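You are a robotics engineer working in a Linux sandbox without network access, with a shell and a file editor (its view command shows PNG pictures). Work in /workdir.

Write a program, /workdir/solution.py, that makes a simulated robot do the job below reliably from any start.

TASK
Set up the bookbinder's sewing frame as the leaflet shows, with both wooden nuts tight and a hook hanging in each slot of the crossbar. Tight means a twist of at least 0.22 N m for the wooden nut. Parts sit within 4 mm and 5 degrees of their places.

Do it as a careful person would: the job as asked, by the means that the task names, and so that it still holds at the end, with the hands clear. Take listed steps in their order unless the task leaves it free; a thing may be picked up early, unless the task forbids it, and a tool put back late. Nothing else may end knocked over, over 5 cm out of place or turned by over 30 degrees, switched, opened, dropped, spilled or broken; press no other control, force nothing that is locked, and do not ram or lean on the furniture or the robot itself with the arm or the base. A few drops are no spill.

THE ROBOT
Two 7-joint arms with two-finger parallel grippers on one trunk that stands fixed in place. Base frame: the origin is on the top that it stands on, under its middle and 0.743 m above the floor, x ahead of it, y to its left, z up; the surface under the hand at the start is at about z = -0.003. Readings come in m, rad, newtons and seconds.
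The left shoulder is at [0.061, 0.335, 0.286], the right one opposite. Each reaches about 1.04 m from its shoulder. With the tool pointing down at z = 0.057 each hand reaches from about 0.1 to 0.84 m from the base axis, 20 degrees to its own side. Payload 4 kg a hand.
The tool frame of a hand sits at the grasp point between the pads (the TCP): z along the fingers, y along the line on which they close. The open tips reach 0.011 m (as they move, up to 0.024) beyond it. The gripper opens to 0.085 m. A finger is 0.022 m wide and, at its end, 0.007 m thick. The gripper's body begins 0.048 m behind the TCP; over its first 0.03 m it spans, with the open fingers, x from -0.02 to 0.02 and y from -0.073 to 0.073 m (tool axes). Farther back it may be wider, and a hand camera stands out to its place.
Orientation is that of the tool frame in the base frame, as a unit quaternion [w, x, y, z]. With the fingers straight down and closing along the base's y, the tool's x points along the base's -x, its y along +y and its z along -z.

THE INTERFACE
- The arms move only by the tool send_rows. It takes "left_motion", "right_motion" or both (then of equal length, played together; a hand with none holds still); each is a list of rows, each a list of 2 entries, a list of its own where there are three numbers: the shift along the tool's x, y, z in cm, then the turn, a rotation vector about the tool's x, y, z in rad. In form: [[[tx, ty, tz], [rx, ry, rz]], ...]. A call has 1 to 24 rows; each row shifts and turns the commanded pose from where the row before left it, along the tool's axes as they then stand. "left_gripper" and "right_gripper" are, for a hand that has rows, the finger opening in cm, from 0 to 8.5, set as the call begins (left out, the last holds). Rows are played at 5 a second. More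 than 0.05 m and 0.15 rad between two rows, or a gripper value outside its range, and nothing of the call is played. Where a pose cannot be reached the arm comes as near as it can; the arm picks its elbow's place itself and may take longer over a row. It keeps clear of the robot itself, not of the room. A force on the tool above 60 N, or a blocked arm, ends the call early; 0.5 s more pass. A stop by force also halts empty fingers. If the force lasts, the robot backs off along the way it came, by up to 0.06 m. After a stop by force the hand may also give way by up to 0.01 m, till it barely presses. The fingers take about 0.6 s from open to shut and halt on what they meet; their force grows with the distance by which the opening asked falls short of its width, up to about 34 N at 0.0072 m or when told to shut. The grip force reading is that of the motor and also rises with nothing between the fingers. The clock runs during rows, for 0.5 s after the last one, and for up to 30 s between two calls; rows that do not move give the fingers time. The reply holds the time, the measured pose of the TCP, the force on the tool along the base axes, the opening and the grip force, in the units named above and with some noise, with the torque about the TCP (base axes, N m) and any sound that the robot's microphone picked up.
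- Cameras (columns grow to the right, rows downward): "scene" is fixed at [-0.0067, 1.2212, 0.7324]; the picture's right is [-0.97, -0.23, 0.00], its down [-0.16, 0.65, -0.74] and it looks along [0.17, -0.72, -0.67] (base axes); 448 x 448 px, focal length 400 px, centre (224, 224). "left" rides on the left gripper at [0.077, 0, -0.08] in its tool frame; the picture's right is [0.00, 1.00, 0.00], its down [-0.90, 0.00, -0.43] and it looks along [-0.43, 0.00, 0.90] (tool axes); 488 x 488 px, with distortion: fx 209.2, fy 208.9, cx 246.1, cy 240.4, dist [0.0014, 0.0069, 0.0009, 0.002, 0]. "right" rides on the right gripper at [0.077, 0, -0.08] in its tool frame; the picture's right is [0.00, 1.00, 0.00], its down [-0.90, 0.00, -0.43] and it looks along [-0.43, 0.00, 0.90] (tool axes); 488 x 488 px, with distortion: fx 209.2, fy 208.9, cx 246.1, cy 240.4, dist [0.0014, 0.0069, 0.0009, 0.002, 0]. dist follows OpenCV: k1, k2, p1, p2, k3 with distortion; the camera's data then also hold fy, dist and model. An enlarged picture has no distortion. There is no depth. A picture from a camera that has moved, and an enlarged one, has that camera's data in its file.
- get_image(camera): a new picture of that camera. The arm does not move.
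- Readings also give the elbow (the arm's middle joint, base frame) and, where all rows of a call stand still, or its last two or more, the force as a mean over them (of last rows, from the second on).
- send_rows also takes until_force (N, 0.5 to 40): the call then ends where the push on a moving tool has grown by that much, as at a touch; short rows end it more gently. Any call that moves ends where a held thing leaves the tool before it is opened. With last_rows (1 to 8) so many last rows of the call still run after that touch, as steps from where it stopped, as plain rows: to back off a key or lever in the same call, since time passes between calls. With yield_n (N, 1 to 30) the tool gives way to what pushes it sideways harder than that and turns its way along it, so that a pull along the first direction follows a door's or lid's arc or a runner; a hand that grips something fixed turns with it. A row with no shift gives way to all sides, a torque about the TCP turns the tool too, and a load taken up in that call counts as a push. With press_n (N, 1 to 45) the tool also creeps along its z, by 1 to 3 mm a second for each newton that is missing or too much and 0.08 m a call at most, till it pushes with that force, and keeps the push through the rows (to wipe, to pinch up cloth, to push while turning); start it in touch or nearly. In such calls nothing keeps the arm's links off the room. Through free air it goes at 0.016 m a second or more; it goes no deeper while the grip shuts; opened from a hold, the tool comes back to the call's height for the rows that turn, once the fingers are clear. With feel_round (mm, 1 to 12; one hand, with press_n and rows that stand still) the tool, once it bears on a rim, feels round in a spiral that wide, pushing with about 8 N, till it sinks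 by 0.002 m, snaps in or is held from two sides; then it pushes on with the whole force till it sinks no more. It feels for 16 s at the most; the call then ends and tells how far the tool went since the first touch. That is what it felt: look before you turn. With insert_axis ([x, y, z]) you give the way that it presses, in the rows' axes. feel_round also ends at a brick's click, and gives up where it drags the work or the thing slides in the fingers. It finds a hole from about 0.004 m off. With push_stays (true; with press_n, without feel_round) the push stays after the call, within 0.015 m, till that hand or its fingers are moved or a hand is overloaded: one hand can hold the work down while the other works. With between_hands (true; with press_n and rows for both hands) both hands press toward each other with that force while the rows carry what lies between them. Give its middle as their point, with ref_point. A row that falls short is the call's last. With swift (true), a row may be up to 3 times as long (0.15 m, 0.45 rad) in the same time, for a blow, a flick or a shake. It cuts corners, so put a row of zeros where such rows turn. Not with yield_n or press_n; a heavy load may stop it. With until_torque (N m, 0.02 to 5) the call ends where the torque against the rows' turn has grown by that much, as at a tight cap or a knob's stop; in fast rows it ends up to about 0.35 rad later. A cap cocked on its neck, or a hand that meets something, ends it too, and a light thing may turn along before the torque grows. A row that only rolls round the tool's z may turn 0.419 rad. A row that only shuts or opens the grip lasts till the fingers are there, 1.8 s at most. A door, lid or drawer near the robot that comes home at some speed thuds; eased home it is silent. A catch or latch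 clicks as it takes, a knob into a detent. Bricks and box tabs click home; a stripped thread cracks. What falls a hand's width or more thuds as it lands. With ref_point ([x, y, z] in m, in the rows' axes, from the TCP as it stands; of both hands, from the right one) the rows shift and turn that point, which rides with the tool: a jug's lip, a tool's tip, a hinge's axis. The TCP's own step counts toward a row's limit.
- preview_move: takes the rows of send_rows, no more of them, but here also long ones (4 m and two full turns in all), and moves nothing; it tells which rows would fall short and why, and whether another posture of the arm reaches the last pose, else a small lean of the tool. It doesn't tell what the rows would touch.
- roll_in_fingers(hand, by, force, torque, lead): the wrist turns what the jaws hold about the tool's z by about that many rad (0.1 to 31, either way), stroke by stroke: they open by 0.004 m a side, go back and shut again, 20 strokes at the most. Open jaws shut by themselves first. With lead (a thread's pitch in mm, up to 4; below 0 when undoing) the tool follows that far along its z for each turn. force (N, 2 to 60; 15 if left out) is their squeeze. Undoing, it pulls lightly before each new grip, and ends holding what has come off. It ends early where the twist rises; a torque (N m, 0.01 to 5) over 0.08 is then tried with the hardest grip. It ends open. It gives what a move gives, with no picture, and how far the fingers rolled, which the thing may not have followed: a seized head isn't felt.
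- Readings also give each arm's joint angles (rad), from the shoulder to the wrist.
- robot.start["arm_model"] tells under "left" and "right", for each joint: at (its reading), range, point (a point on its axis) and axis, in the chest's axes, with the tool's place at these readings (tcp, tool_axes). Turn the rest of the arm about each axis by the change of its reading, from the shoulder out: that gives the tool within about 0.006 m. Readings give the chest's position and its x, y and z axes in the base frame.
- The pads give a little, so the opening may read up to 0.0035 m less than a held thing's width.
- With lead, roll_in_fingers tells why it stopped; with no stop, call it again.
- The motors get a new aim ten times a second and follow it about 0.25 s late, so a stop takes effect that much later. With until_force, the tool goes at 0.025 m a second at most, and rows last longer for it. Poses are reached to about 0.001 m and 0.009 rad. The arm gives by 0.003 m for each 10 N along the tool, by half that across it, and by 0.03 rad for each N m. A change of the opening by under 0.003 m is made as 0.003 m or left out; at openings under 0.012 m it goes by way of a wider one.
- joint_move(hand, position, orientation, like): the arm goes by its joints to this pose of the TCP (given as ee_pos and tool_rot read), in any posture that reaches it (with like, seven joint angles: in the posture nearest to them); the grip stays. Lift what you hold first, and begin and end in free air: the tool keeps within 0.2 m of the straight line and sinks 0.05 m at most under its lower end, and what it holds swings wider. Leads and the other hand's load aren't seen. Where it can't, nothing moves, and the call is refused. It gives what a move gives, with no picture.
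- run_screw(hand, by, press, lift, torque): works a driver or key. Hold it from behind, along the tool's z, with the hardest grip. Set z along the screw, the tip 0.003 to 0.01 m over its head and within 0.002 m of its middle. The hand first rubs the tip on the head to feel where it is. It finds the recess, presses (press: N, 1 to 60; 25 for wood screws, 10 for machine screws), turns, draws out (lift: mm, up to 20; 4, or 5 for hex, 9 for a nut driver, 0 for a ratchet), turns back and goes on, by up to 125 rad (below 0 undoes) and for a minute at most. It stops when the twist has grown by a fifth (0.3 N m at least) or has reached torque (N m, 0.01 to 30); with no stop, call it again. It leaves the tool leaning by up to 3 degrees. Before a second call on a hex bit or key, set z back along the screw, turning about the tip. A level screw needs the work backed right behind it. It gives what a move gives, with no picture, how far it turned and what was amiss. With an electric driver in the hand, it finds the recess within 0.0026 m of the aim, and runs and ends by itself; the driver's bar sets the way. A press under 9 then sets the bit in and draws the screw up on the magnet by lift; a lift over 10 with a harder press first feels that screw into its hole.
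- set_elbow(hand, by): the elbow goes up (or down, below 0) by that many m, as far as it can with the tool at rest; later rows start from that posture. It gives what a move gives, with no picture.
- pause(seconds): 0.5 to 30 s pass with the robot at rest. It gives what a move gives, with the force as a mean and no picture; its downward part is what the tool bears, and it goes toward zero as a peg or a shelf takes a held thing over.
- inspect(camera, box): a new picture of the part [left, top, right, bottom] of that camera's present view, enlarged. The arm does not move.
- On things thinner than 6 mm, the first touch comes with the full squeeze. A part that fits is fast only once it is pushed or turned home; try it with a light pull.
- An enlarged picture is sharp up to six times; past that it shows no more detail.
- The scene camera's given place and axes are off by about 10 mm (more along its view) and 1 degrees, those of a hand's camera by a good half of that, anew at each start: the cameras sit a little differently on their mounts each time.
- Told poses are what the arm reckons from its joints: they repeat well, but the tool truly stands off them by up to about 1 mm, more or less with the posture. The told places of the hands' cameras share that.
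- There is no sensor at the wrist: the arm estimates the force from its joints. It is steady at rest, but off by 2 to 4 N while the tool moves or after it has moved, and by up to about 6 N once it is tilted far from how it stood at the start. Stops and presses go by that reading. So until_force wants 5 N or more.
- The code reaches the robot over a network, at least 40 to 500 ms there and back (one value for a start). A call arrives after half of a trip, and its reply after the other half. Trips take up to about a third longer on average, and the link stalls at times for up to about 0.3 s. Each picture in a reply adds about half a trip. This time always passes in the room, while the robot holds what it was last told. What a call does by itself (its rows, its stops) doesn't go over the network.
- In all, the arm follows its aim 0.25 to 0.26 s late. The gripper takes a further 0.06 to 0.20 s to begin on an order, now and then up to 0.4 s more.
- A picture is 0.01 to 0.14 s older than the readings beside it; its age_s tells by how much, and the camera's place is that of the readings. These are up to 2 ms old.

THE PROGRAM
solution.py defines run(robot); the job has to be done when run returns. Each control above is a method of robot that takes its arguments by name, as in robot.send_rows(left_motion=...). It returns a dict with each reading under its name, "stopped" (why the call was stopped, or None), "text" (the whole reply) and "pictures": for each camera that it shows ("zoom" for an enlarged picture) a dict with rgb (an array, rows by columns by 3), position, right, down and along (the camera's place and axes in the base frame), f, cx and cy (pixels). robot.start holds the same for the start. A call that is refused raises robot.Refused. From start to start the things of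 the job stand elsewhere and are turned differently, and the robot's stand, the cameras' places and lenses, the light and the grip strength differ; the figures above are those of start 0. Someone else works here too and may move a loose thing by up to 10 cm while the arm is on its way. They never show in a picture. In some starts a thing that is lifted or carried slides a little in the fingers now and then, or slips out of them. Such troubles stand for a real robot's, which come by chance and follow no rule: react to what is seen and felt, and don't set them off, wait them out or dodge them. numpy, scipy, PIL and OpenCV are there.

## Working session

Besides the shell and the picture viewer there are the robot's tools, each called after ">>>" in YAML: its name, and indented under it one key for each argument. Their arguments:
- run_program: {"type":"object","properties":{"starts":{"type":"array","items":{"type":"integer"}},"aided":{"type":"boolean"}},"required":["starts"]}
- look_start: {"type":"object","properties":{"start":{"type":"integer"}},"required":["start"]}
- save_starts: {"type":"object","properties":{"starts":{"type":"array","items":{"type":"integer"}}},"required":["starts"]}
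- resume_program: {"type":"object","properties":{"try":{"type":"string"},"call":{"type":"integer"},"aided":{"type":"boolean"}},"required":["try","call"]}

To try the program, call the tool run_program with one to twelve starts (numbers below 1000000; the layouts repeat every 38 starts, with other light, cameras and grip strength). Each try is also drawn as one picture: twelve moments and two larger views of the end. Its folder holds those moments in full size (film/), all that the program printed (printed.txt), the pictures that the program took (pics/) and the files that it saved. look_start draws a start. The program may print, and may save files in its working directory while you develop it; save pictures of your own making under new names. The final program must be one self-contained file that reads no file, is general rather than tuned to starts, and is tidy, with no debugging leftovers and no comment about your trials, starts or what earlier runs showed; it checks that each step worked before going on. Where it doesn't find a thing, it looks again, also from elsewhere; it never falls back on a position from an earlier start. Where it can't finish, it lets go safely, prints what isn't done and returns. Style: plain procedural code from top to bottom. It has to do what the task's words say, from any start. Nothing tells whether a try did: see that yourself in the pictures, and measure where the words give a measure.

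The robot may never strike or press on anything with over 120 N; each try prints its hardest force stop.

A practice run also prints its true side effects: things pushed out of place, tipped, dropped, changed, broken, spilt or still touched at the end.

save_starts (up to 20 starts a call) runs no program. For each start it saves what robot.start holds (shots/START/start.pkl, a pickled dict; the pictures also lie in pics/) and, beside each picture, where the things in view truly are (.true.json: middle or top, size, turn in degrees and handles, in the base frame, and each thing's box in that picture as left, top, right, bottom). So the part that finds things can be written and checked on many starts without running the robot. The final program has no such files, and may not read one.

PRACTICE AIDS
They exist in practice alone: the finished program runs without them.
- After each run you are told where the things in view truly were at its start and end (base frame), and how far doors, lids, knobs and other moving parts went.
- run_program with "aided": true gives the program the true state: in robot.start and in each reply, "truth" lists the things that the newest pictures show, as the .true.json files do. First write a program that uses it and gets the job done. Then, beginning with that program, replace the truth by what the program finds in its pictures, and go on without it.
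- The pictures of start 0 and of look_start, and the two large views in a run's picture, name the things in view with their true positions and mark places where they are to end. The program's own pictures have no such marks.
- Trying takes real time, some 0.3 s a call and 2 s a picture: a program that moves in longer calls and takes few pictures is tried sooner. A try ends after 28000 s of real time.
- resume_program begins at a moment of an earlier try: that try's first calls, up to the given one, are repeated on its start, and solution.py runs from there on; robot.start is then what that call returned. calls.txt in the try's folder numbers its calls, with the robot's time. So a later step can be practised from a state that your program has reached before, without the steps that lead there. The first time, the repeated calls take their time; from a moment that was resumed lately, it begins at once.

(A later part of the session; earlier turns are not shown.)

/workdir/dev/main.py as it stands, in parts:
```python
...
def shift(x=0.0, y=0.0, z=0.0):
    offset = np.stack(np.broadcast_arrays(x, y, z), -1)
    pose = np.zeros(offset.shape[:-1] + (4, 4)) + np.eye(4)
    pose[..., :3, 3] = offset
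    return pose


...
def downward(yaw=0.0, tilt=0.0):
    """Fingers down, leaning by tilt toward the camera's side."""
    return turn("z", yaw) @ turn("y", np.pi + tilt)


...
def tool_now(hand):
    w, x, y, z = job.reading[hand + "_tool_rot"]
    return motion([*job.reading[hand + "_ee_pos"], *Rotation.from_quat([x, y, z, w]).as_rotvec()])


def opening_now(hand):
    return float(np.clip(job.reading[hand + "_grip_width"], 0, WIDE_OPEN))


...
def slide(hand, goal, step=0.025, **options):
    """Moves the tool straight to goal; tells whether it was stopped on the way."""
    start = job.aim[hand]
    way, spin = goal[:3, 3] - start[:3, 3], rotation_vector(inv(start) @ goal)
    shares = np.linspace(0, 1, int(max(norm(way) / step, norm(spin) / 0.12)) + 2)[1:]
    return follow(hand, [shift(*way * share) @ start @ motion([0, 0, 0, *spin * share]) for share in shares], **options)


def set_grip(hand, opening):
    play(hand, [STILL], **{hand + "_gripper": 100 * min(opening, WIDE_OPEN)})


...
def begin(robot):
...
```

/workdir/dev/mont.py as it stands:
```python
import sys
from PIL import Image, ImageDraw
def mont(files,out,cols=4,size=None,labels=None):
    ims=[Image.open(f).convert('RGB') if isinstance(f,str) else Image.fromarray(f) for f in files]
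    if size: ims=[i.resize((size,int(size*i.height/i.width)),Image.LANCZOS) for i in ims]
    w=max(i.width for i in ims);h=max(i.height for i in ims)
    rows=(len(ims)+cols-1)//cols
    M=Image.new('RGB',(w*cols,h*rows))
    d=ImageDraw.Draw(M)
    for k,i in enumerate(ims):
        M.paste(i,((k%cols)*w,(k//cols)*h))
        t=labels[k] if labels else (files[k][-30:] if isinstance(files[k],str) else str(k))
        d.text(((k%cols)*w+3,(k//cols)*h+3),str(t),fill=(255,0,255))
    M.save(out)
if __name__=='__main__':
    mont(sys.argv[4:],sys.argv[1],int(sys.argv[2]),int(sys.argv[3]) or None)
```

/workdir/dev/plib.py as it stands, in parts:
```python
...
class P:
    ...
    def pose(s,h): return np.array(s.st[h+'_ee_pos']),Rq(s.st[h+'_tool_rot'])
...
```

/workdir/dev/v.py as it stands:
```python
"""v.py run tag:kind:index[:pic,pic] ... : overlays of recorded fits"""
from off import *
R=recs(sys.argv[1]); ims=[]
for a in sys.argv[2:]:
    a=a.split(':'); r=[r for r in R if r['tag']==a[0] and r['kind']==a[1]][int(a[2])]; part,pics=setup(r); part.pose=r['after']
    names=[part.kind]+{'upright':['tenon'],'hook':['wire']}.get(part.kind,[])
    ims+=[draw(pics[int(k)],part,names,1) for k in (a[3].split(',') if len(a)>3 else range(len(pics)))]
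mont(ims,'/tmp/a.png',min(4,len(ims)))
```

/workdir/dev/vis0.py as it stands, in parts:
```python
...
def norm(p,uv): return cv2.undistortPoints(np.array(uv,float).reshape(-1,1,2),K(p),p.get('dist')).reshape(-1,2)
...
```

```bash
cd /workdir; cat > dev/lg.sh <<'E'
#!/bin/bash
# lg.sh run from to [all]
awk -v a=$2 -v b=$3 '$1>=a && $1<=b' /workdir/runs/$1/log.txt | { [ -n "$4" ] && cat || grep -v "send_"; } | sed -E "s/ moved \[[^]]*\]//; s/stopped in row ([0-9]+) \([a-z ]*\)/stop \1/; s/; the commanded pose.*//; s/([0-9]\.[0-9]{4})[0-9]+/\1/g; s/  +/ /g" | cut -c1-170
E
chmod +x dev/lg.sh; dev/lg.sh 018_start0 150 345; echo; dev/lg.sh 018_start6 190 260; echo;  dev/lg.sh 018_start10 140 260 a
```

```text
 152.6 rest upright sup 0.89 at [ 70. 581. 101.] err [-0.1 0.6 -0.6] yaw -0.0 tilt 0.0/0
 159.1 rest upright sup 0.93 at [ 70. 580. 101.] err [-0.4 0.4 -1.1] yaw -0.3 tilt 0.0/0
 163.4 < pick_up left tilt -26
 163.4 > put_down left upright
 172.0 held upright sup 0.76 at [463. 300. 187.] err [-0. 0.6 -0.4] yaw -0.5 tilt 0.3/0
 172.0 base bed sup 0.92 at [342. 372. 14.] err [0.8 0. 0.4] yaw 0.0 tilt 0.0/0
 180.4 < lower short -1.6
 185.2 rest upright sup 0.77 at [463. 298. 109.] err [-0.5 0.2 -1. ] yaw 0.0 tilt 0.0/0
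 185.2 > pick_up upright upright
 190.2 rest upright sup 0.92 at [313. 546. 101.] err [ 0.6 0.5 -0.6] yaw 0.1 tilt 0.0/0
 197.3 rest upright sup 0.92 at [312. 546. 101.] err [ 0.2 0.2 -0.9] yaw -0.4 tilt 0.0/0
 201.4 < pick_up left tilt -26
 201.4 > put_down left upright
 206.1 held upright sup 0.87 at [201. 350. 186.] err [ 0.5 -0.3 -1.2] yaw 0.2 tilt 0.1/0
 206.1 base bed sup 0.91 at [342. 371. 14.] err [ 0.6 -1.1 0.4] yaw -0.1 tilt 0.0/0
 214.6 < lower short -1.6
 219.6 rest upright sup 0.88 at [201. 349. 109.] err [-0.1 0.8 -1.3] yaw -0.1 tilt 0.0/0
 219.6 > pick_up crossbar crossbar
 225.9 rest crossbar sup 0.71 at [371. 647. 7.] err [0.6 0.6 0.3] yaw 0.4 tilt 0.0/0
 232.2 rest crossbar sup 0.66 at [371. 646. 7.] err [0.6 0.4 0.1] yaw 0.4 tilt 0.0/0
 236.0 < pick_up left tilt -0
 236.0 > put_down left crossbar
 241.3 held crossbar sup 0.58 at [347. 402. 276.] err [-0.1 0.2 -0.8] yaw 0.2 tilt 0.2/0
 241.3 base bed sup 0.85 at [341. 371. 14.] err [ 0. -0.6 0.4] yaw -0.0 tilt 0.0/0
 251.5 < lower short -2.1
 256.4 rest crossbar sup 0.64 at [332. 324. 189.] err [ 0.3 -0.1 -0. ] yaw 0.2 tilt 0.0/0
 256.4 > pick_up nut nut
 266.1 rest nut sup 0.66 at [195. 775. 9.] err [0.2 0.5 0.5] yaw -0.0 tilt 0.0/0
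 272.9 rest nut sup 0.73 at [195. 774. 9.] err [0.2 0.4 0.4] yaw -0.0 tilt 0.0/0
 277.6 < pick_up left tilt -0
 277.6 > put_down left nut
 284.7 held nut sup 0.73 at [464. 299. 277.] err [0.7 0.4 0.2] yaw 0.4 tilt 1.1/0
 284.7 base crossbar sup 0.82 at [332. 324. 189.] err [ 0.2 0.1 -0. ] yaw 0.1 tilt 0.0/0
 305.7 < lower short 12.7
 310.0 held nut sup 0.72 at [463. 299. 277.] err [ 0.2 -0.1 -0.2] yaw -0.1 tilt 0.6/2
 310.0 base crossbar sup 0.82 at [332. 324. 189.] err [ 0.2 0.8 -0. ] yaw 0.0 tilt 0.0/0
 331.2 < lower short 12.5
 335.6 held nut sup 0.72 at [463. 299. 277.] err [ 0.2 0.6 -0. ] yaw -0.1 tilt 0.7/1
 335.6 base crossbar sup 0.82 at [332. 324. 189.] err [ 0.3 0.8 -0. ] yaw 0.1 tilt 0.0/0

 194.3 < pick_up left tilt -26
 194.3 > put_down left upright
 199.2 held upright sup 0.83 at [219. 413. 191.] err [-0.6 0.3 -1.5] yaw 0.0 tilt 0.3/0
 199.2 base bed sup 0.76 at [330. 312. 13.] err [-0.3 0.7 0. ] yaw -0.0 tilt 0.0/0
 209.4 < lower short -1.9
 215.0 rest upright sup 0.86 at [221. 414. 112.] err [-0.3 0.9 -1.2] yaw -0.0 tilt 0.0/0
 215.0 > pick_up upright upright
 221.4 rest upright sup 0.75 at [397. 657. 105.] err [ 0. 0.4 -0.3] yaw 1.3 tilt 0.0/0
 229.4 rest upright sup 0.89 at [397. 658. 104.] err [-0.4 0.5 -1. ] yaw 0.4 tilt 0.0/0
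 234.6 < pick_up left tilt -26
 234.6 > put_down left upright
 239.6 held upright sup 0.54 at [484. 301. 188.] err [ 5.7 -0.8 20.2] yaw -3.7 tilt 1.6/1
 239.6 base bed sup 0.91 at [330. 312. 13.] err [0. 1.4 0. ] yaw 0.1 tilt 0.0/0
 245.4 held upright sup 0.47 at [478. 305. 190.] err [ 6. -0.6 19.5] yaw -14.2 tilt 0.3/2
 245.4 !! put_down the upright is not to be seen in the fingers
 250.6 > put_down left upright
 250.6 !! put_down the left arm finds no free way
 253.0 > put_down left upright
 253.0 !! put_down the left arm finds no free way
 255.4 > put_down left upright
 255.4 !! put_down the left arm finds no free way
 255.4 end; real 293 s, cpu 105 s

 174.6 rest upright sup 0.90 at [401. 795. 106.] err [-0.7 1.8 -1.8] yaw 0.0 tilt 0.0/0
 176.6 send_ l {'left_gripper': 3.0363} p [0.4058, 0.7904, 0.2772] F [0.9, -0.5, -1.4] M [0.1, 0.33, -0.07] w 0.0308 
 180.2 send_ l {'until_force': 7} p [0.4055, 0.7912, 0.207] F [-0.2, -1.0, 0.2] M [0.01, 0.05, 0.08] w 0.0308 
 181.2 rest upright sup 0.85 at [401. 795. 106.] err [-0.7 1.9 -1.7] yaw 0.6 tilt 0.0/0
 182.9 send_ l {'left_gripper': 0} p [0.4057, 0.7914, 0.2075] F [0.0, -1.1, 0.1] M [0.03, 0.08, 0.07] w 0.0136 
 185.4 < pick_up left tilt -26
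 185.4 > put_down left upright
 190.7 held upright sup 0.35 at [442. 461. 200.] err [ 0.8 -0.1 31.9] yaw -0.7 tilt 5.2/0
 190.7 !! put_down the upright is not to be seen in the fingers
 194.3 send_ r {'right_gripper': 8.5} p [0.3568, -0.3752, 0.4199] F [1.2, 1.2, -0.8] M [0.17, 0.24, 0.02] w 0.0851 
 194.3 > put_down left upright
 201.6 held upright sup 0.46 at [169. 452. 201.] err [ 2.9 1.1 33.5] yaw -2.7 tilt 8.6/0
 201.6 !! put_down the upright is not to be seen in the fingers
 204.6 send_ l {} p [0.1695, 0.4519, 0.3649] F [0.6, -1.1, -1.9] M [0.25, 0.07, -0.18] w 0.0 stop 5: the held thing left the tool
 204.6 end; real 267 s, cpu 107 s
```

```bash
cd /workdir; dev/lg.sh 018_start0 284 311 a | cut -c1-130; dev/lg.sh 018_start0 345 440; dev/lg.sh 017_start23 430 442 a;  tail -22 runs/018_start10/calls.txt | head -14 | tr '\n' ';'; cd dev; python v.py 018_start6 held:upright:1:0,1 ; cp /tmp/a.png /tmp/b.png;  python v.py 018_start10 held:upright:0:0,1; python mont.py /tmp/a.png 2 0 /tmp/b.png /tmp/a.png
```

```text
 284.7 held nut sup 0.73 at [464. 299. 277.] err [0.7 0.4 0.2] yaw 0.4 tilt 1.1/0
 284.7 base crossbar sup 0.82 at [332. 324. 189.] err [ 0.2 0.1 -0. ] yaw 0.1 tilt 0.0/0
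 291.3 send_ l {'until_force': 6.5} p [0.4632, 0.2976, 0.2361] F [-2.3, 1.0, 0.5] M [-0.03, -0.39, 0.0] w 0.0396 stop 5: force
 293.5 send_ l {'until_force': 6.5} p [0.4627, 0.2983, 0.2362] F [-2.4, 1.1, 0.7] M [-0.05, -0.38, -0.04] w 0.0396 stop 3: force
 296.0 send_ l {'until_force': 6.5} p [0.4628, 0.298, 0.2361] F [-2.6, 0.1, -1.7] M [0.04, -0.42, 0.01] w 0.0396 stop 4: force
 298.4 send_ l {'until_force': 6.5} p [0.464, 0.2986, 0.2361] F [-2.0, 0.7, -1.5] M [-0.13, -0.3, 0.02] w 0.0396 stop 4: force
 300.8 send_ l {'until_force': 6.5} p [0.462, 0.2975, 0.236] F [-0.4, 0.6, -0.8] M [-0.02, -0.07, 0.02] w 0.0396 stop 4: force
 303.2 send_ l {'until_force': 6.5} p [0.4635, 0.2978, 0.2361] F [-0.6, 2.2, -0.7] M [-0.08, -0.05, 0.05] w 0.0396 stop 4: force
 305.7 send_ l {'until_force': 6.5} p [0.4625, 0.2983, 0.2362] F [0.2, 1.1, -1.0] M [-0.11, -0.06, 0.12] w 0.0396 stop 5: force
 305.7 < lower short 12.7
 310.0 held nut sup 0.72 at [463. 299. 277.] err [ 0.2 -0.1 -0.2] yaw -0.1 tilt 0.6/2
 310.0 base crossbar sup 0.82 at [332. 324. 189.] err [ 0.2 0.8 -0. ] yaw 0.0 tilt 0.0/0
 356.5 < lower short 12.6
 360.9 held nut sup 0.72 at [463. 298. 277.] err [-0.1 0.5 -0.2] yaw -0.1 tilt 0.2/1
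 360.9 base crossbar sup 0.80 at [332. 324. 189.] err [-0.1 0.9 -0. ] yaw -0.0 tilt 0.0/0
 381.6 < lower short 12.5
 386.1 held nut sup 0.71 at [463. 298. 277.] err [ 0. 0.8 -0. ] yaw -0.0 tilt 0.1/1
 386.1 base crossbar sup 0.83 at [333. 323. 189.] err [ 0.7 1.1 -0. ] yaw 0.1 tilt 0.0/0
 406.6 < lower short 12.8
 407.8 !! put_down the nut does not go in
 410.2 > put_down left nut
 413.5 held nut sup 0.70 at [464. 298. 276.] err [0.8 0.5 0.3] yaw -0.0 tilt 0.2/1
 413.5 base crossbar sup 0.76 at [333. 324. 189.] err [ 0.7 0.7 -0. ] yaw 0.2 tilt 0.0/0
 434.2 < lower short 12.5
 438.6 held nut sup 0.71 at [463. 299. 277.] err [ 0. -0.1 0.2] yaw 0.4 tilt 0.5/1
 438.6 base crossbar sup 0.30 at [333. 324. 189.] err [ 5.7 0.7 -14. ] yaw 0.2 tilt 0.0/5
 438.6 !! put_down the crossbar is not where it was
 430.1 held nut sup 0.71 at [439. 446. 260.] err [ 1.3 -3.8 -6. ] yaw -0.2 tilt 4.5/0
 430.1 base crossbar sup 0.71 at [489. 327. 177.] err [ 0.2 -2.7 -2.3] yaw -0.2 tilt 0.0/0
 430.1 > lower left 
 436.8 send_ l {'until_force': 6} p [0.4375, 0.452, 0.222] F [-0.2, 1.3, -1.0] M [-0.01, 0.05, 0.01] w 0.0372 stop 7: force
 436.8 < lower short 7.3
 437.8 send_ l {'left_gripper': 5.4189} p [0.4365, 0.4513, 0.2221] F [-0.9, 0.7, -1.2] M [0.14, -0.06, 0.08] w 0.0543 
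 440.7 send_ l {'left_gripper': 8.5} p [0.437, 0.4519, 0.2925] F [0.9, 0.1, -0.5] M [-0.18, 0.19, 0.05] w 0.0851 
 441.9 rest nut sup 0.66 at [439. 446. 204.] err [ 0.5 -2.6 -6.4] yaw -0.2 tilt 0.0/0
 441.9 > tighten nut
 441.9 > plan_turning nut
 441.9 < plan_turning left tilt -0 n 16
73 181.2 s pause;74 181.3 s get_image;75 181.5 s inspect;76 181.6 s inspect;77 182.9 s send_rows;78 185.4 s send_rows;79 189.6 s joint_move;80 190.7 s pause;81 190.7 s get_image;82 190.9 s inspect;83 191.0 s inspect;84 191.1 s inspect;85 193.5 s send_rows;86 194.3 s send_rows;
```

View /tmp/a.png

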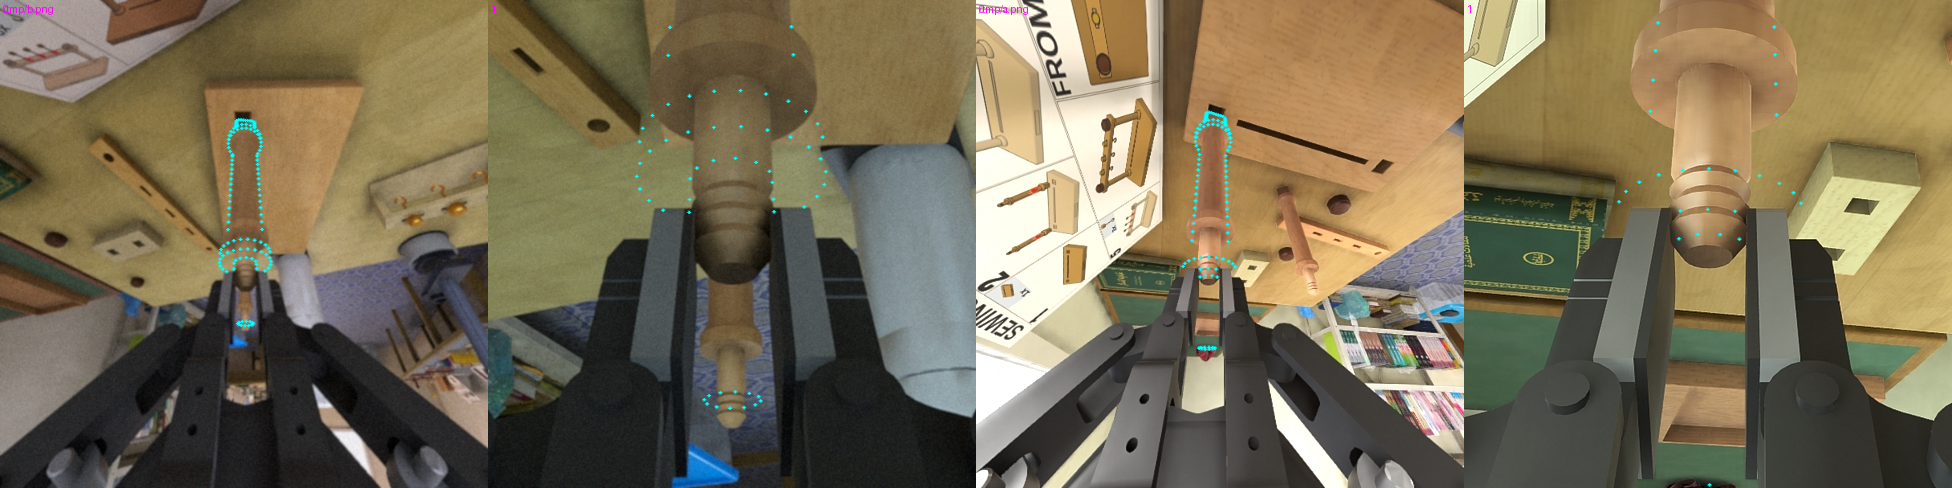

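```bash
cd /workdir; cp solution.py dev/wrapper_solution.py; cat > dev/exp1.py <<'E'
import sys; sys.path.insert(0,'/workdir/dev')
import main as M, numpy as np
from main import shift,turn,slide,set_grip,tool_now,downward
np.set_printoptions(precision=0,suppress=True,linewidth=200,legacy='1.25')
def go(robot,mode,n=8):
    M.begin(robot); j=M.job; h='left'
    def part():
        r=robot.get_image(camera=h) if not j.reading.get('truth') else j.reading
        return min((t for t in r['truth'] if t['name']=='frame upright'),key=lambda t:np.linalg.norm(t['centre'][:2]-tool_now(h)[:2,3]))
    j.reading=dict(j.reading,truth=robot.get_image(camera=h)['truth'])
    T0=tool_now(h); t=part(); s=(t['foot_top_z'][1]-t['foot_top_z'][0])/.213; z0=t['foot_top_z'][0]; yaw=np.arctan2(-T0[1,0],-T0[0,0])
    slide(h,shift(z=.07)@T0,left_gripper=5.5)
    for k in range(n):
        t=part()
        if t['tilt']>5: print('fell',t); break
        G=shift(*t['centre'][:2],z0+(.195 if mode=='pin' else .148)*s)@downward(yaw,-.45 if mode=='pin' else -.8)@shift(z=-.0135)
        slide(h,shift(z=.03)@G); slide(h,G,.01); set_grip(h,0); c0=np.linalg.inv(tool_now(h))@np.r_[part()['centre'],1]; out=[]; t0=j.reading['time']; last=np.zeros(3)
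        for d in [(0,0,.03),(0,0,.06),(0,0,.09),(0,-.05,.09),(0,-.1,.09),(0,-.15,.09),(0,-.05,.12),(0,0,.09),(0,0,.045)]:
            slide(h,shift(*d)@G,.03); t=part(); e=(t['centre']-(tool_now(h)@c0)[:3])*1000
            if np.linalg.norm(e-last)>2.5: out.append('%.1fs at %s: %s tilt %d w %.1f'%(j.reading['time']-t0,d,e,t['tilt'],M.opening_now(h)*1000)); last=e
            if M.opening_now(h)<.004: print(mode,k,out,'dropped'); return
        print(mode,k,out)
        slide(h,shift(z=-.002)@G,.005,until_force=6); set_grip(h,.055); slide(h,shift(z=.03)@j.aim[h])
E
cat > solution.py <<'E'
import sys; sys.path.insert(0,'/workdir/dev')
import exp1
def run(robot): exp1.go(robot,'collar',10)
E
```

```text
(no output)
```

>>> resume_program:
  try: "018_start10"
  call: 76
  aided: true

```text
start 10: the program ran to its end; ended at 189 s after 6 calls; force stops 0; side effects: none; picture: runs/019_start10/film.png
truly, at the start (base frame, m): sewing frame bed middle [0.305, 0.406, 0.017], turned 3.0 degrees; frame upright middle [0.402, 0.793, 0.108], turned 126.0 degrees; frame upright middle [0.268, 0.563, 0.108], turned 136.0 degrees; crossbar middle [0.073, 0.638, 0.01], turned -4.0 degrees; tape hook middle [0.265, 0.208, 0.058], turned -115.0 degrees; tape hook middle [0.241, 0.157, 0.058], turned -115.0 degrees; tape hook middle [0.217, 0.106, 0.058], turned -115.0 degrees; wooden nut middle [0.149, 0.739, 0.013], turned 91.0 degrees; wooden nut middle [0.146, 0.552, 0.013], turned -178.0 degrees; upright stand middle [0.222, 0.841, 0.016], turned -85.0 degrees; letter o type middle [0.33, 0.018, 0.016], turned -85.0 degrees; letter p type middle [0.334, -0.025, 0.016], turned -85.0 degrees; letter a type middle [0.281, 0.013, 0.016], turned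 -85.0 degrees; hook stand middle [0.241, 0.157, 0.039], turned -115.0 degrees; letter e type middle [0.285, -0.029, 0.016], turned -85.0 degrees; letter r type middle [0.338, -0.067, 0.016], turned -85.0 degrees
truly, at the end (base frame, m): sewing frame bed middle [0.305, 0.406, 0.017], turned 3.0 degrees; frame upright middle [0.335, 0.874, 0.022], turned -135.0 degrees; frame upright middle [0.268, 0.563, 0.108], turned 136.0 degrees; crossbar middle [0.073, 0.638, 0.01], turned -4.0 degrees; tape hook middle [0.265, 0.208, 0.058], turned -115.0 degrees; tape hook middle [0.241, 0.157, 0.058], turned -115.0 degrees; wooden nut middle [0.149, 0.739, 0.013], turned 91.0 degrees; wooden nut middle [0.146, 0.552, 0.013], turned -178.0 degrees; book middle [0.518, 0.946, 0.036], turned -84.0 degrees; upright stand middle [0.222, 0.841, 0.016], turned -85.0 degrees; book middle [0.518, 0.946, 0.012], turned -88.0 degrees; leaflet middle [0.604, 0.517, 0.134], turned -84.0 degrees; steel chase middle [0.332, -0.319, 0.009], turned -85.0 degrees; leaflet middle [0.645, -0.289, 0.134], turned -85.0 degrees; packing bar middle [0.438, -0.535, 0.011], turned -82.0 degrees
collar 0 ['1.2s at (0, 0, 0.03): [ -68.   78. -119.] tilt 88 w 0.0'] dropped
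```

```bash
cd /workdir/runs/019_start10; ls film pics | head -30 | tr '\n' ' '; cat calls.txt | tail -7 | tr '\n' ';'; python ../../dev/mont.py /tmp/a.png 4 450 $(ls film/*.png | sed -n '1p;4p;6p;7p;8p;9p;10p;12p')
```

```text
film: 00_0s.png 01_14s.png 02_23s.png 03_42s.png 04_60s.png 05_68s.png 06_89s.png 07_97s.png 08_116s.png 09_133s.png 10_170s.png 11_189s.png  pics: 094_zoom.json 094_zoom.png 095_left.json 095_left.png 76 181.6 s inspect;77 181.7 s get_image;78 182.9 s send_rows;79 184.3 s send_rows;80 185.7 s send_rows;81 187.4 s send_rows;82 188.6 s send_rows;
```

View /tmp/a.png

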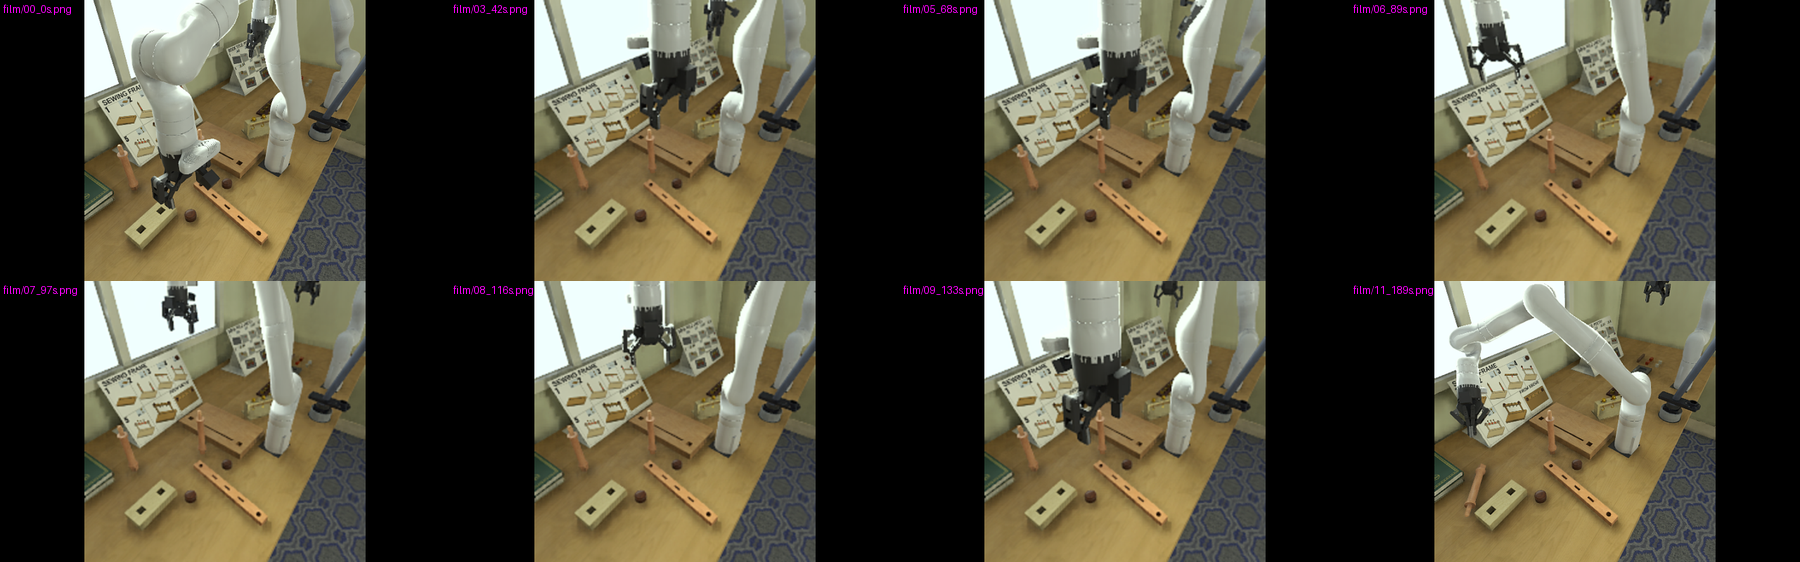

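```bash
cd /workdir && ls && wc -l src/*.py && cat src/a_base.py
```

```text
dev
pics
runs
shots
solution.py
src
start0
  296 src/a_base.py
  232 src/b_see.py
  176 src/c_parts.py
  195 src/d_find.py
  122 src/e_plan.py
  278 src/f_do.py
 1299 total
"""Sets up the bookbinder's sewing frame: uprights, crossbar, nuts, hooks.

The hand cameras are calibrated and the table is mapped first. Each part is then found, measured
from close by, picked up, measured again in the hand, lowered onto its seat by feel and checked.
Lengths are in m and angles in rad; a pose is a 4 x 4 matrix, in the base frame unless said otherwise.
"""
from types import SimpleNamespace

import cv2
import numpy as np
from numpy.linalg import inv, norm
from scipy.ndimage import correlate1d, maximum_filter1d
from scipy.optimize import least_squares
from scipy.spatial import ConvexHull, cKDTree
from scipy.spatial.transform import Rotation

SIDE = {"left": 1, "right": -1}
OTHER = {"left": "right", "right": "left"}
SHOULDER = {hand: np.array([0.06, 0.33 * side, 0.2858]) for hand, side in SIDE.items()}
UPPER_ARM, FOREARM, WRIST = 0.4208, 0.3144, 0.3095
JOINT_LOW = np.array([-3.05, -2.19, -3.05, 0.2, -3.05, 0.1, -3.05])
JOINT_HIGH = np.array([3.05, 2.19, 3.05, 2.53, 3.05, 2.04, 3.05])
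WIDE_OPEN = 0.085
SPARE = 0.016  # how much wider than a part the fingers come down on it
PAD = 0.01  # from the finger tips back to where they hold a part
HOVER = 0.07
SURVEY_HEIGHT = 0.42
VOXEL, CELL = 0.01, 0.002
STILL = [[0, 0, 0], [0, 0, 0]]

job = SimpleNamespace()


class Trouble(Exception):
    """A step did not go as it should."""


# ---------------------------------------------------------------- poses

def shift(x=0.0, y=0.0, z=0.0):
    offset = np.stack(np.broadcast_arrays(x, y, z), -1)
    pose = np.zeros(offset.shape[:-1] + (4, 4)) + np.eye(4)
    pose[..., :3, 3] = offset
    return pose


def turn(axis, angle):
    i, j = {"x": (1, 2), "y": (2, 0), "z": (0, 1)}[axis]
    pose = np.zeros(np.shape(angle) + (4, 4)) + np.eye(4)
    pose[..., i, i] = pose[..., j, j] = np.cos(angle)
    pose[..., j, i], pose[..., i, j] = np.sin(angle), -np.sin(angle)
    return pose


def motion(step):
    """The pose that shifts by step[:3] and turns by the rotation vector step[3:6]."""
    pose = shift(*step[:3])
    pose[:3, :3] = Rotation.from_rotvec(step[3:6]).as_matrix()
    return pose


def rotation_vector(pose):
    return Rotation.from_matrix(pose[..., :3, :3]).as_rotvec()


def downward(yaw=0.0, tilt=0.0):
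    """Fingers down, leaning by tilt toward the camera's side."""
    return turn("z", yaw) @ turn("y", np.pi + tilt)


def apply(pose, points):
    return points @ np.swapaxes(pose[..., :3, :3], -1, -2) + pose[..., None, :3, 3]


def unit(vectors):
    return vectors / (norm(vectors, axis=-1, keepdims=True) + 1e-12)


def grid(*axes):
    return np.stack(np.meshgrid(*axes, indexing="ij"), -1).reshape(-1, len(axes))


# ---------------------------------------------------------------- the arms' shape

def links(hand, joints):
    """Elbow, wrist and tool pose at these joint angles."""
    side = SIDE[hand]
    a = np.moveaxis(joints * [-side, 1, side, 1, side, 1, side], -1, 0)
    elbow = shift(*SHOULDER[hand]) @ turn("z", a[0]) @ turn("y", a[1]) @ shift(z=UPPER_ARM)
    wrist = elbow @ turn("z", a[2]) @ turn("y", a[3]) @ shift(z=FOREARM)
    tool = wrist @ turn("z", a[4]) @ turn("y", a[5]) @ turn("z", a[6] + np.pi) @ shift(z=WRIST)
    return elbow[..., :3, 3], wrist[..., :3, 3], tool


def posture(hand, tool):
    """Joint angles for a tool pose with the elbow up; out of reach gives a straight elbow."""
    wrist = tool[..., :3, 3] - WRIST * tool[..., :3, 2] - SHOULDER[hand]
    span = norm(wrist, axis=-1)
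    azimuth = np.arctan2(wrist[..., 1], wrist[..., 0])
    bend = np.arccos(np.clip((span**2 - UPPER_ARM**2 - FOREARM**2) / (2 * UPPER_ARM * FOREARM), -1, 1))
    lean = np.arccos(wrist[..., 2] / span) - np.arctan2(FOREARM * np.sin(bend), UPPER_ARM + FOREARM * np.cos(bend))
    rest = turn("y", -lean - bend) @ turn("z", -azimuth) @ tool @ turn("z", np.pi)
    joints = np.stack([-azimuth, lean, 0 * lean, bend, np.arctan2(rest[..., 1, 2], rest[..., 0, 2]),
                       np.arccos(np.clip(rest[..., 2, 2], -1, 1)), np.arctan2(rest[..., 2, 1], -rest[..., 2, 0])], -1)
    side = SIDE[hand]
    return joints * [side, 1, 1, 1, side, 1, side]


def station(hand, azimuth, radius, height, roll, tilt=0.0):
    """A tool pose in polar terms about the arm's base; azimuth and roll count toward the arm's own side."""
    side = SIDE[hand]
    return (shift(*SHOULDER[hand][:2]) @ turn("z", side * azimuth) @ shift(radius, 0, height)
            @ downward(np.pi + side * roll, tilt))


def polar(hand, tool):
    x, y = tool[:2, 3] - SHOULDER[hand][:2]
    return SIDE[hand] * np.arctan2(y, x), np.hypot(x, y)


def tip_length(opening):
    """How far the finger tips reach beyond the TCP."""
    return np.interp(opening, [0, 0.04, 0.06, WIDE_OPEN], [0.024, 0.0225, 0.019, 0.011])


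def finger_balls(opening):
    """Balls (x, y, z, radius) that fill the fingers and the palm, in the tool frame."""
    half, tip = opening / 2, tip_length(opening)
    finger = np.array([[0, half + 0.005, tip - 0.009, 0.011], [0, half + 0.008, tip - 0.026, 0.014],
                       [0, half + 0.012, tip - 0.047, 0.019], [0, 0.038 + 0.3 * half, -0.06, 0.022],
                       [0, 0.033, -0.082, 0.027]])
    return np.vstack([finger, finger * [1, -1, 1, 1], [0, 0, -0.077, 0.029]])


HAND_BALLS = np.array([[0.083, 0, -0.092, 0.026], [0.05, 0, -0.105, 0.026], [-0.046, 0, -0.105, 0.028],
                       [0.058, 0.025, -0.155, 0.028], [0.058, -0.025, -0.155, 0.028], [0, 0, -0.11, 0.042],
                       [0, 0, -0.16, 0.046], [0, 0, -0.21, 0.046], [0, 0, -0.26, 0.046], [0, 0, -0.31, 0.058]])
TRUNK_BALLS = np.array([[*SHOULDER[hand][:2], z, 0.05] for hand in SIDE for z in (0.03, 0.08, 0.13, 0.18, 0.23)]
                       + [[*SHOULDER[hand], 0.065] for hand in SIDE]
                       + [[0, 0, 0.02, 0.055], [0.05, 0, 0.1, 0.035], [-0.05, 0, 0.1, 0.035]]
                       + [[0, 0, z, 0.035] for z in np.arange(0.1, 1.0, 0.05)])


def moved(pose, balls):
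    centres = apply(pose, balls[:, :3])
    return np.concatenate([centres, np.broadcast_to(balls[:, 3:], centres.shape[:-1] + (1,))], -1)


def arm_balls(hand, joints, opening, load=np.zeros((0, 4))):
    """Balls that fill the hand, its load (given in the tool frame) and the arm."""
    elbow, wrist, tool = links(hand, joints)
    centres = np.stack([SHOULDER[hand] + (elbow - SHOULDER[hand]) * t for t in (0.4, 0.6, 0.8, 1.0)]
                       + [elbow + (wrist - elbow) * t for t in (0.25, 0.5, 0.75)], -2)
    arm = np.concatenate([centres, np.full(centres.shape[:-1] + (1,), 0.055)], -1)
    return np.concatenate([moved(tool, np.vstack([finger_balls(opening), HAND_BALLS, load])), arm], -2)


# ---------------------------------------------------------------- moving

def joints_now(hand):
    return np.array(job.reading[hand + "_joint angles"])


def tool_now(hand):
    w, x, y, z = job.reading[hand + "_tool_rot"]
    return motion([*job.reading[hand + "_ee_pos"], *Rotation.from_quat([x, y, z, w]).as_rotvec()])


def opening_now(hand):
    return float(np.clip(job.reading[hand + "_grip_width"], 0, WIDE_OPEN))


def note_move(hand, reading):
    """Takes in the reply to a move and checks that a held part is still there; tells whether the move ended early."""
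    job.reading, part = reading, job.held[hand]
    if reading["stopped"]:
        job.aim[hand] = tool_now(hand)
    if part:
        part.pose = tool_now(hand) @ part.in_hand
        if opening_now(hand) < part.width / 2:
            lose(part)
            raise Trouble(f"the {part.kind} slipped out of the fingers")
    return bool(reading["stopped"])


def play(hand, rows, **options):
    return note_move(hand, job.robot.send_rows(**{hand + "_motion": rows}, **options))


def follow(hand, poses, **options):
    """Moves the tool through these poses, a row each; tells whether it was stopped on the way."""
    steps = inv([job.aim[hand], *poses[:-1]]) @ poses
    rows = np.stack([100 * steps[:, :3, 3], rotation_vector(steps)], 1).tolist()
    job.aim[hand] = poses[-1]
    return any(play(hand, rows[k:k + 24], **options) for k in range(0, len(rows), 24))


def slide(hand, goal, step=0.025, **options):
    """Moves the tool straight to goal; tells whether it was stopped on the way."""
    start = job.aim[hand]
    way, spin = goal[:3, 3] - start[:3, 3], rotation_vector(inv(start) @ goal)
    shares = np.linspace(0, 1, int(max(norm(way) / step, norm(spin) / 0.12)) + 2)[1:]
    return follow(hand, [shift(*way * share) @ start @ motion([0, 0, 0, *spin * share]) for share in shares], **options)


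def set_grip(hand, opening):
    play(hand, [STILL], **{hand + "_gripper": 100 * min(opening, WIDE_OPEN)})


def swing(hand, joints, splits=3):
    """Moves by the joints into this posture; a move that the arm refuses is made in halves."""
    goal = links(hand, joints)[2]
    x, y, z, w = Rotation.from_matrix(goal[:3, :3]).as_quat()
    try:
        reading = job.robot.joint_move(hand=hand, position=goal[:3, 3].tolist(), orientation=[w, x, y, z], like=joints.tolist())
    except job.robot.Refused as refusal:
        if not splits:
            raise Trouble(f"the {hand} arm refused a move: {refusal}")
        for part_way in (posture(hand, job.aim[hand]) + joints) / 2, joints:
            swing(hand, part_way, splits - 1)
        return
    job.aim[hand] = goal
    if note_move(hand, reading):
        raise Trouble(f"the {hand} arm was stopped: {reading['stopped']}")


def crowding(hand, joints, opening, margin, load=np.zeros((0, 4)), skip=(), both_arms=True):
    """A cost for coming within margin of anything or near a joint's limit; infinite where it would touch."""
    slack = np.minimum(joints - JOINT_LOW, JOINT_HIGH - joints)
    cost = np.where(slack.min(-1) > 0, (np.maximum(1 - slack / 0.25, 0) ** 2).sum(-1), np.inf)
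    possible = np.isfinite(cost)
    balls = arm_balls(hand, joints[possible], opening, load)
    centres, radii = balls[..., :3], balls[..., 3]
    others = [TRUNK_BALLS] + [part_balls(part) for part in job.parts if not any(part is other for other in skip)]
    if both_arms:
        others.append(arm_balls(OTHER[hand], joints_now(OTHER[hand]), opening_now(OTHER[hand])))
    distance = job.obstacles.query(centres, distance_upper_bound=margin + 0.06)[0] + VOXEL / 2
    for group in others:
        for radius in np.unique(group[:, 3]):
            tree = cKDTree(group[group[:, 3] == radius, :3])
            distance = np.minimum(distance, tree.query(centres, distance_upper_bound=margin + 0.13)[0] - radius)
    walls = -(centres[..., :2] @ job.room[:, :2].T + job.room[:, 2]).max(-1)
    gaps = np.minimum(np.minimum(distance, walls), centres[..., 2] - job.table + 0.004) - radii
    cost[possible] += np.where(gaps.min(-1) > -0.004, (np.maximum(1 - gaps / margin, 0) ** 3).sum(-1), np.inf)
    return cost


def find_way(hand, goal):
    """Postures to pass on the way to goal, at most two, and the goal's own; None if no way is free."""
    def exits(tool):
        azimuth, radius = polar(hand, tool)
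        outward = turn("z", SIDE[hand] * azimuth)[:3, 0]
        steps = [outward * (r - radius) + [0, 0, z - tool[2, 3]]
                 for r in (radius, 0.28, 0.42, 0.55) for z in (tool[2, 3], tool[2, 3] + 0.07, 0.33, 0.42, 0.5)]
        return posture(hand, shift(*np.transpose(steps)) @ tool)

    def leg_cost(first, last):
        first, last = np.broadcast_arrays(first, last)
        path = first[..., None, :] + (last - first)[..., None, :] * np.linspace(0.04, 1, 25)[:, None]
        length = norm(np.diff(links(hand, path)[2][..., :3, 3], axis=-2), axis=-1).sum(-1)
        crowd = crowding(hand, path, opening_now(hand), 0.09, load_balls(hand), skip=[job.held[hand]]).mean(-1)
        return np.where(np.abs(last - first).max(-1) < 1e-6, 0, 0.2 + length + 8 * crowd * (length + 0.05))

    starts, ends = exits(job.aim[hand]), exits(goal)
    cost = leg_cost(starts[0], starts)[:, None] + leg_cost(starts[:, None], ends) + leg_cost(ends, ends[0])
    i, j = np.unravel_index(cost.argmin(), cost.shape)
    return [starts[0], starts[i], ends[j], ends[0]] if np.isfinite(cost[i, j]) else None


def travel(hand, goal):
    job.parked[hand] = False
    way = find_way(hand, goal)
    if way is None:
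        raise Trouble(f"the {hand} arm finds no free way")
    for first, last in zip(way, way[1:]):
        change = np.abs(last - first)
        if change.max() > 1e-6:
            for joints in np.linspace(first, last, 2 + int(change[:6].max() / 1.1))[1:]:
                swing(hand, joints)


def park(hand):
    """Takes the arm high up and as far to its own side as the room allows."""
    if job.parked[hand]:
        return
    options = grid(np.arange(-0.3, 1.7, 0.15), [0.3, 0.45])
    poses = station(hand, *options.T, SURVEY_HEIGHT, np.clip(-joints_now(hand)[6], -2.4, 2.4))
    cost = crowding(hand, posture(hand, poses), opening_now(hand), 0.09) - options @ [1, 1]
    if norm(poses[cost.argmin(), :3, 3] - job.aim[hand][:3, 3]) > 0.1:
        travel(hand, poses[cost.argmin()])
    job.parked[hand] = True


def load_balls(hand):
    part = job.held[hand]
    return np.zeros((0, 4)) if part is None else moved(part.in_hand @ inv(part.pose), part_balls(part))
```

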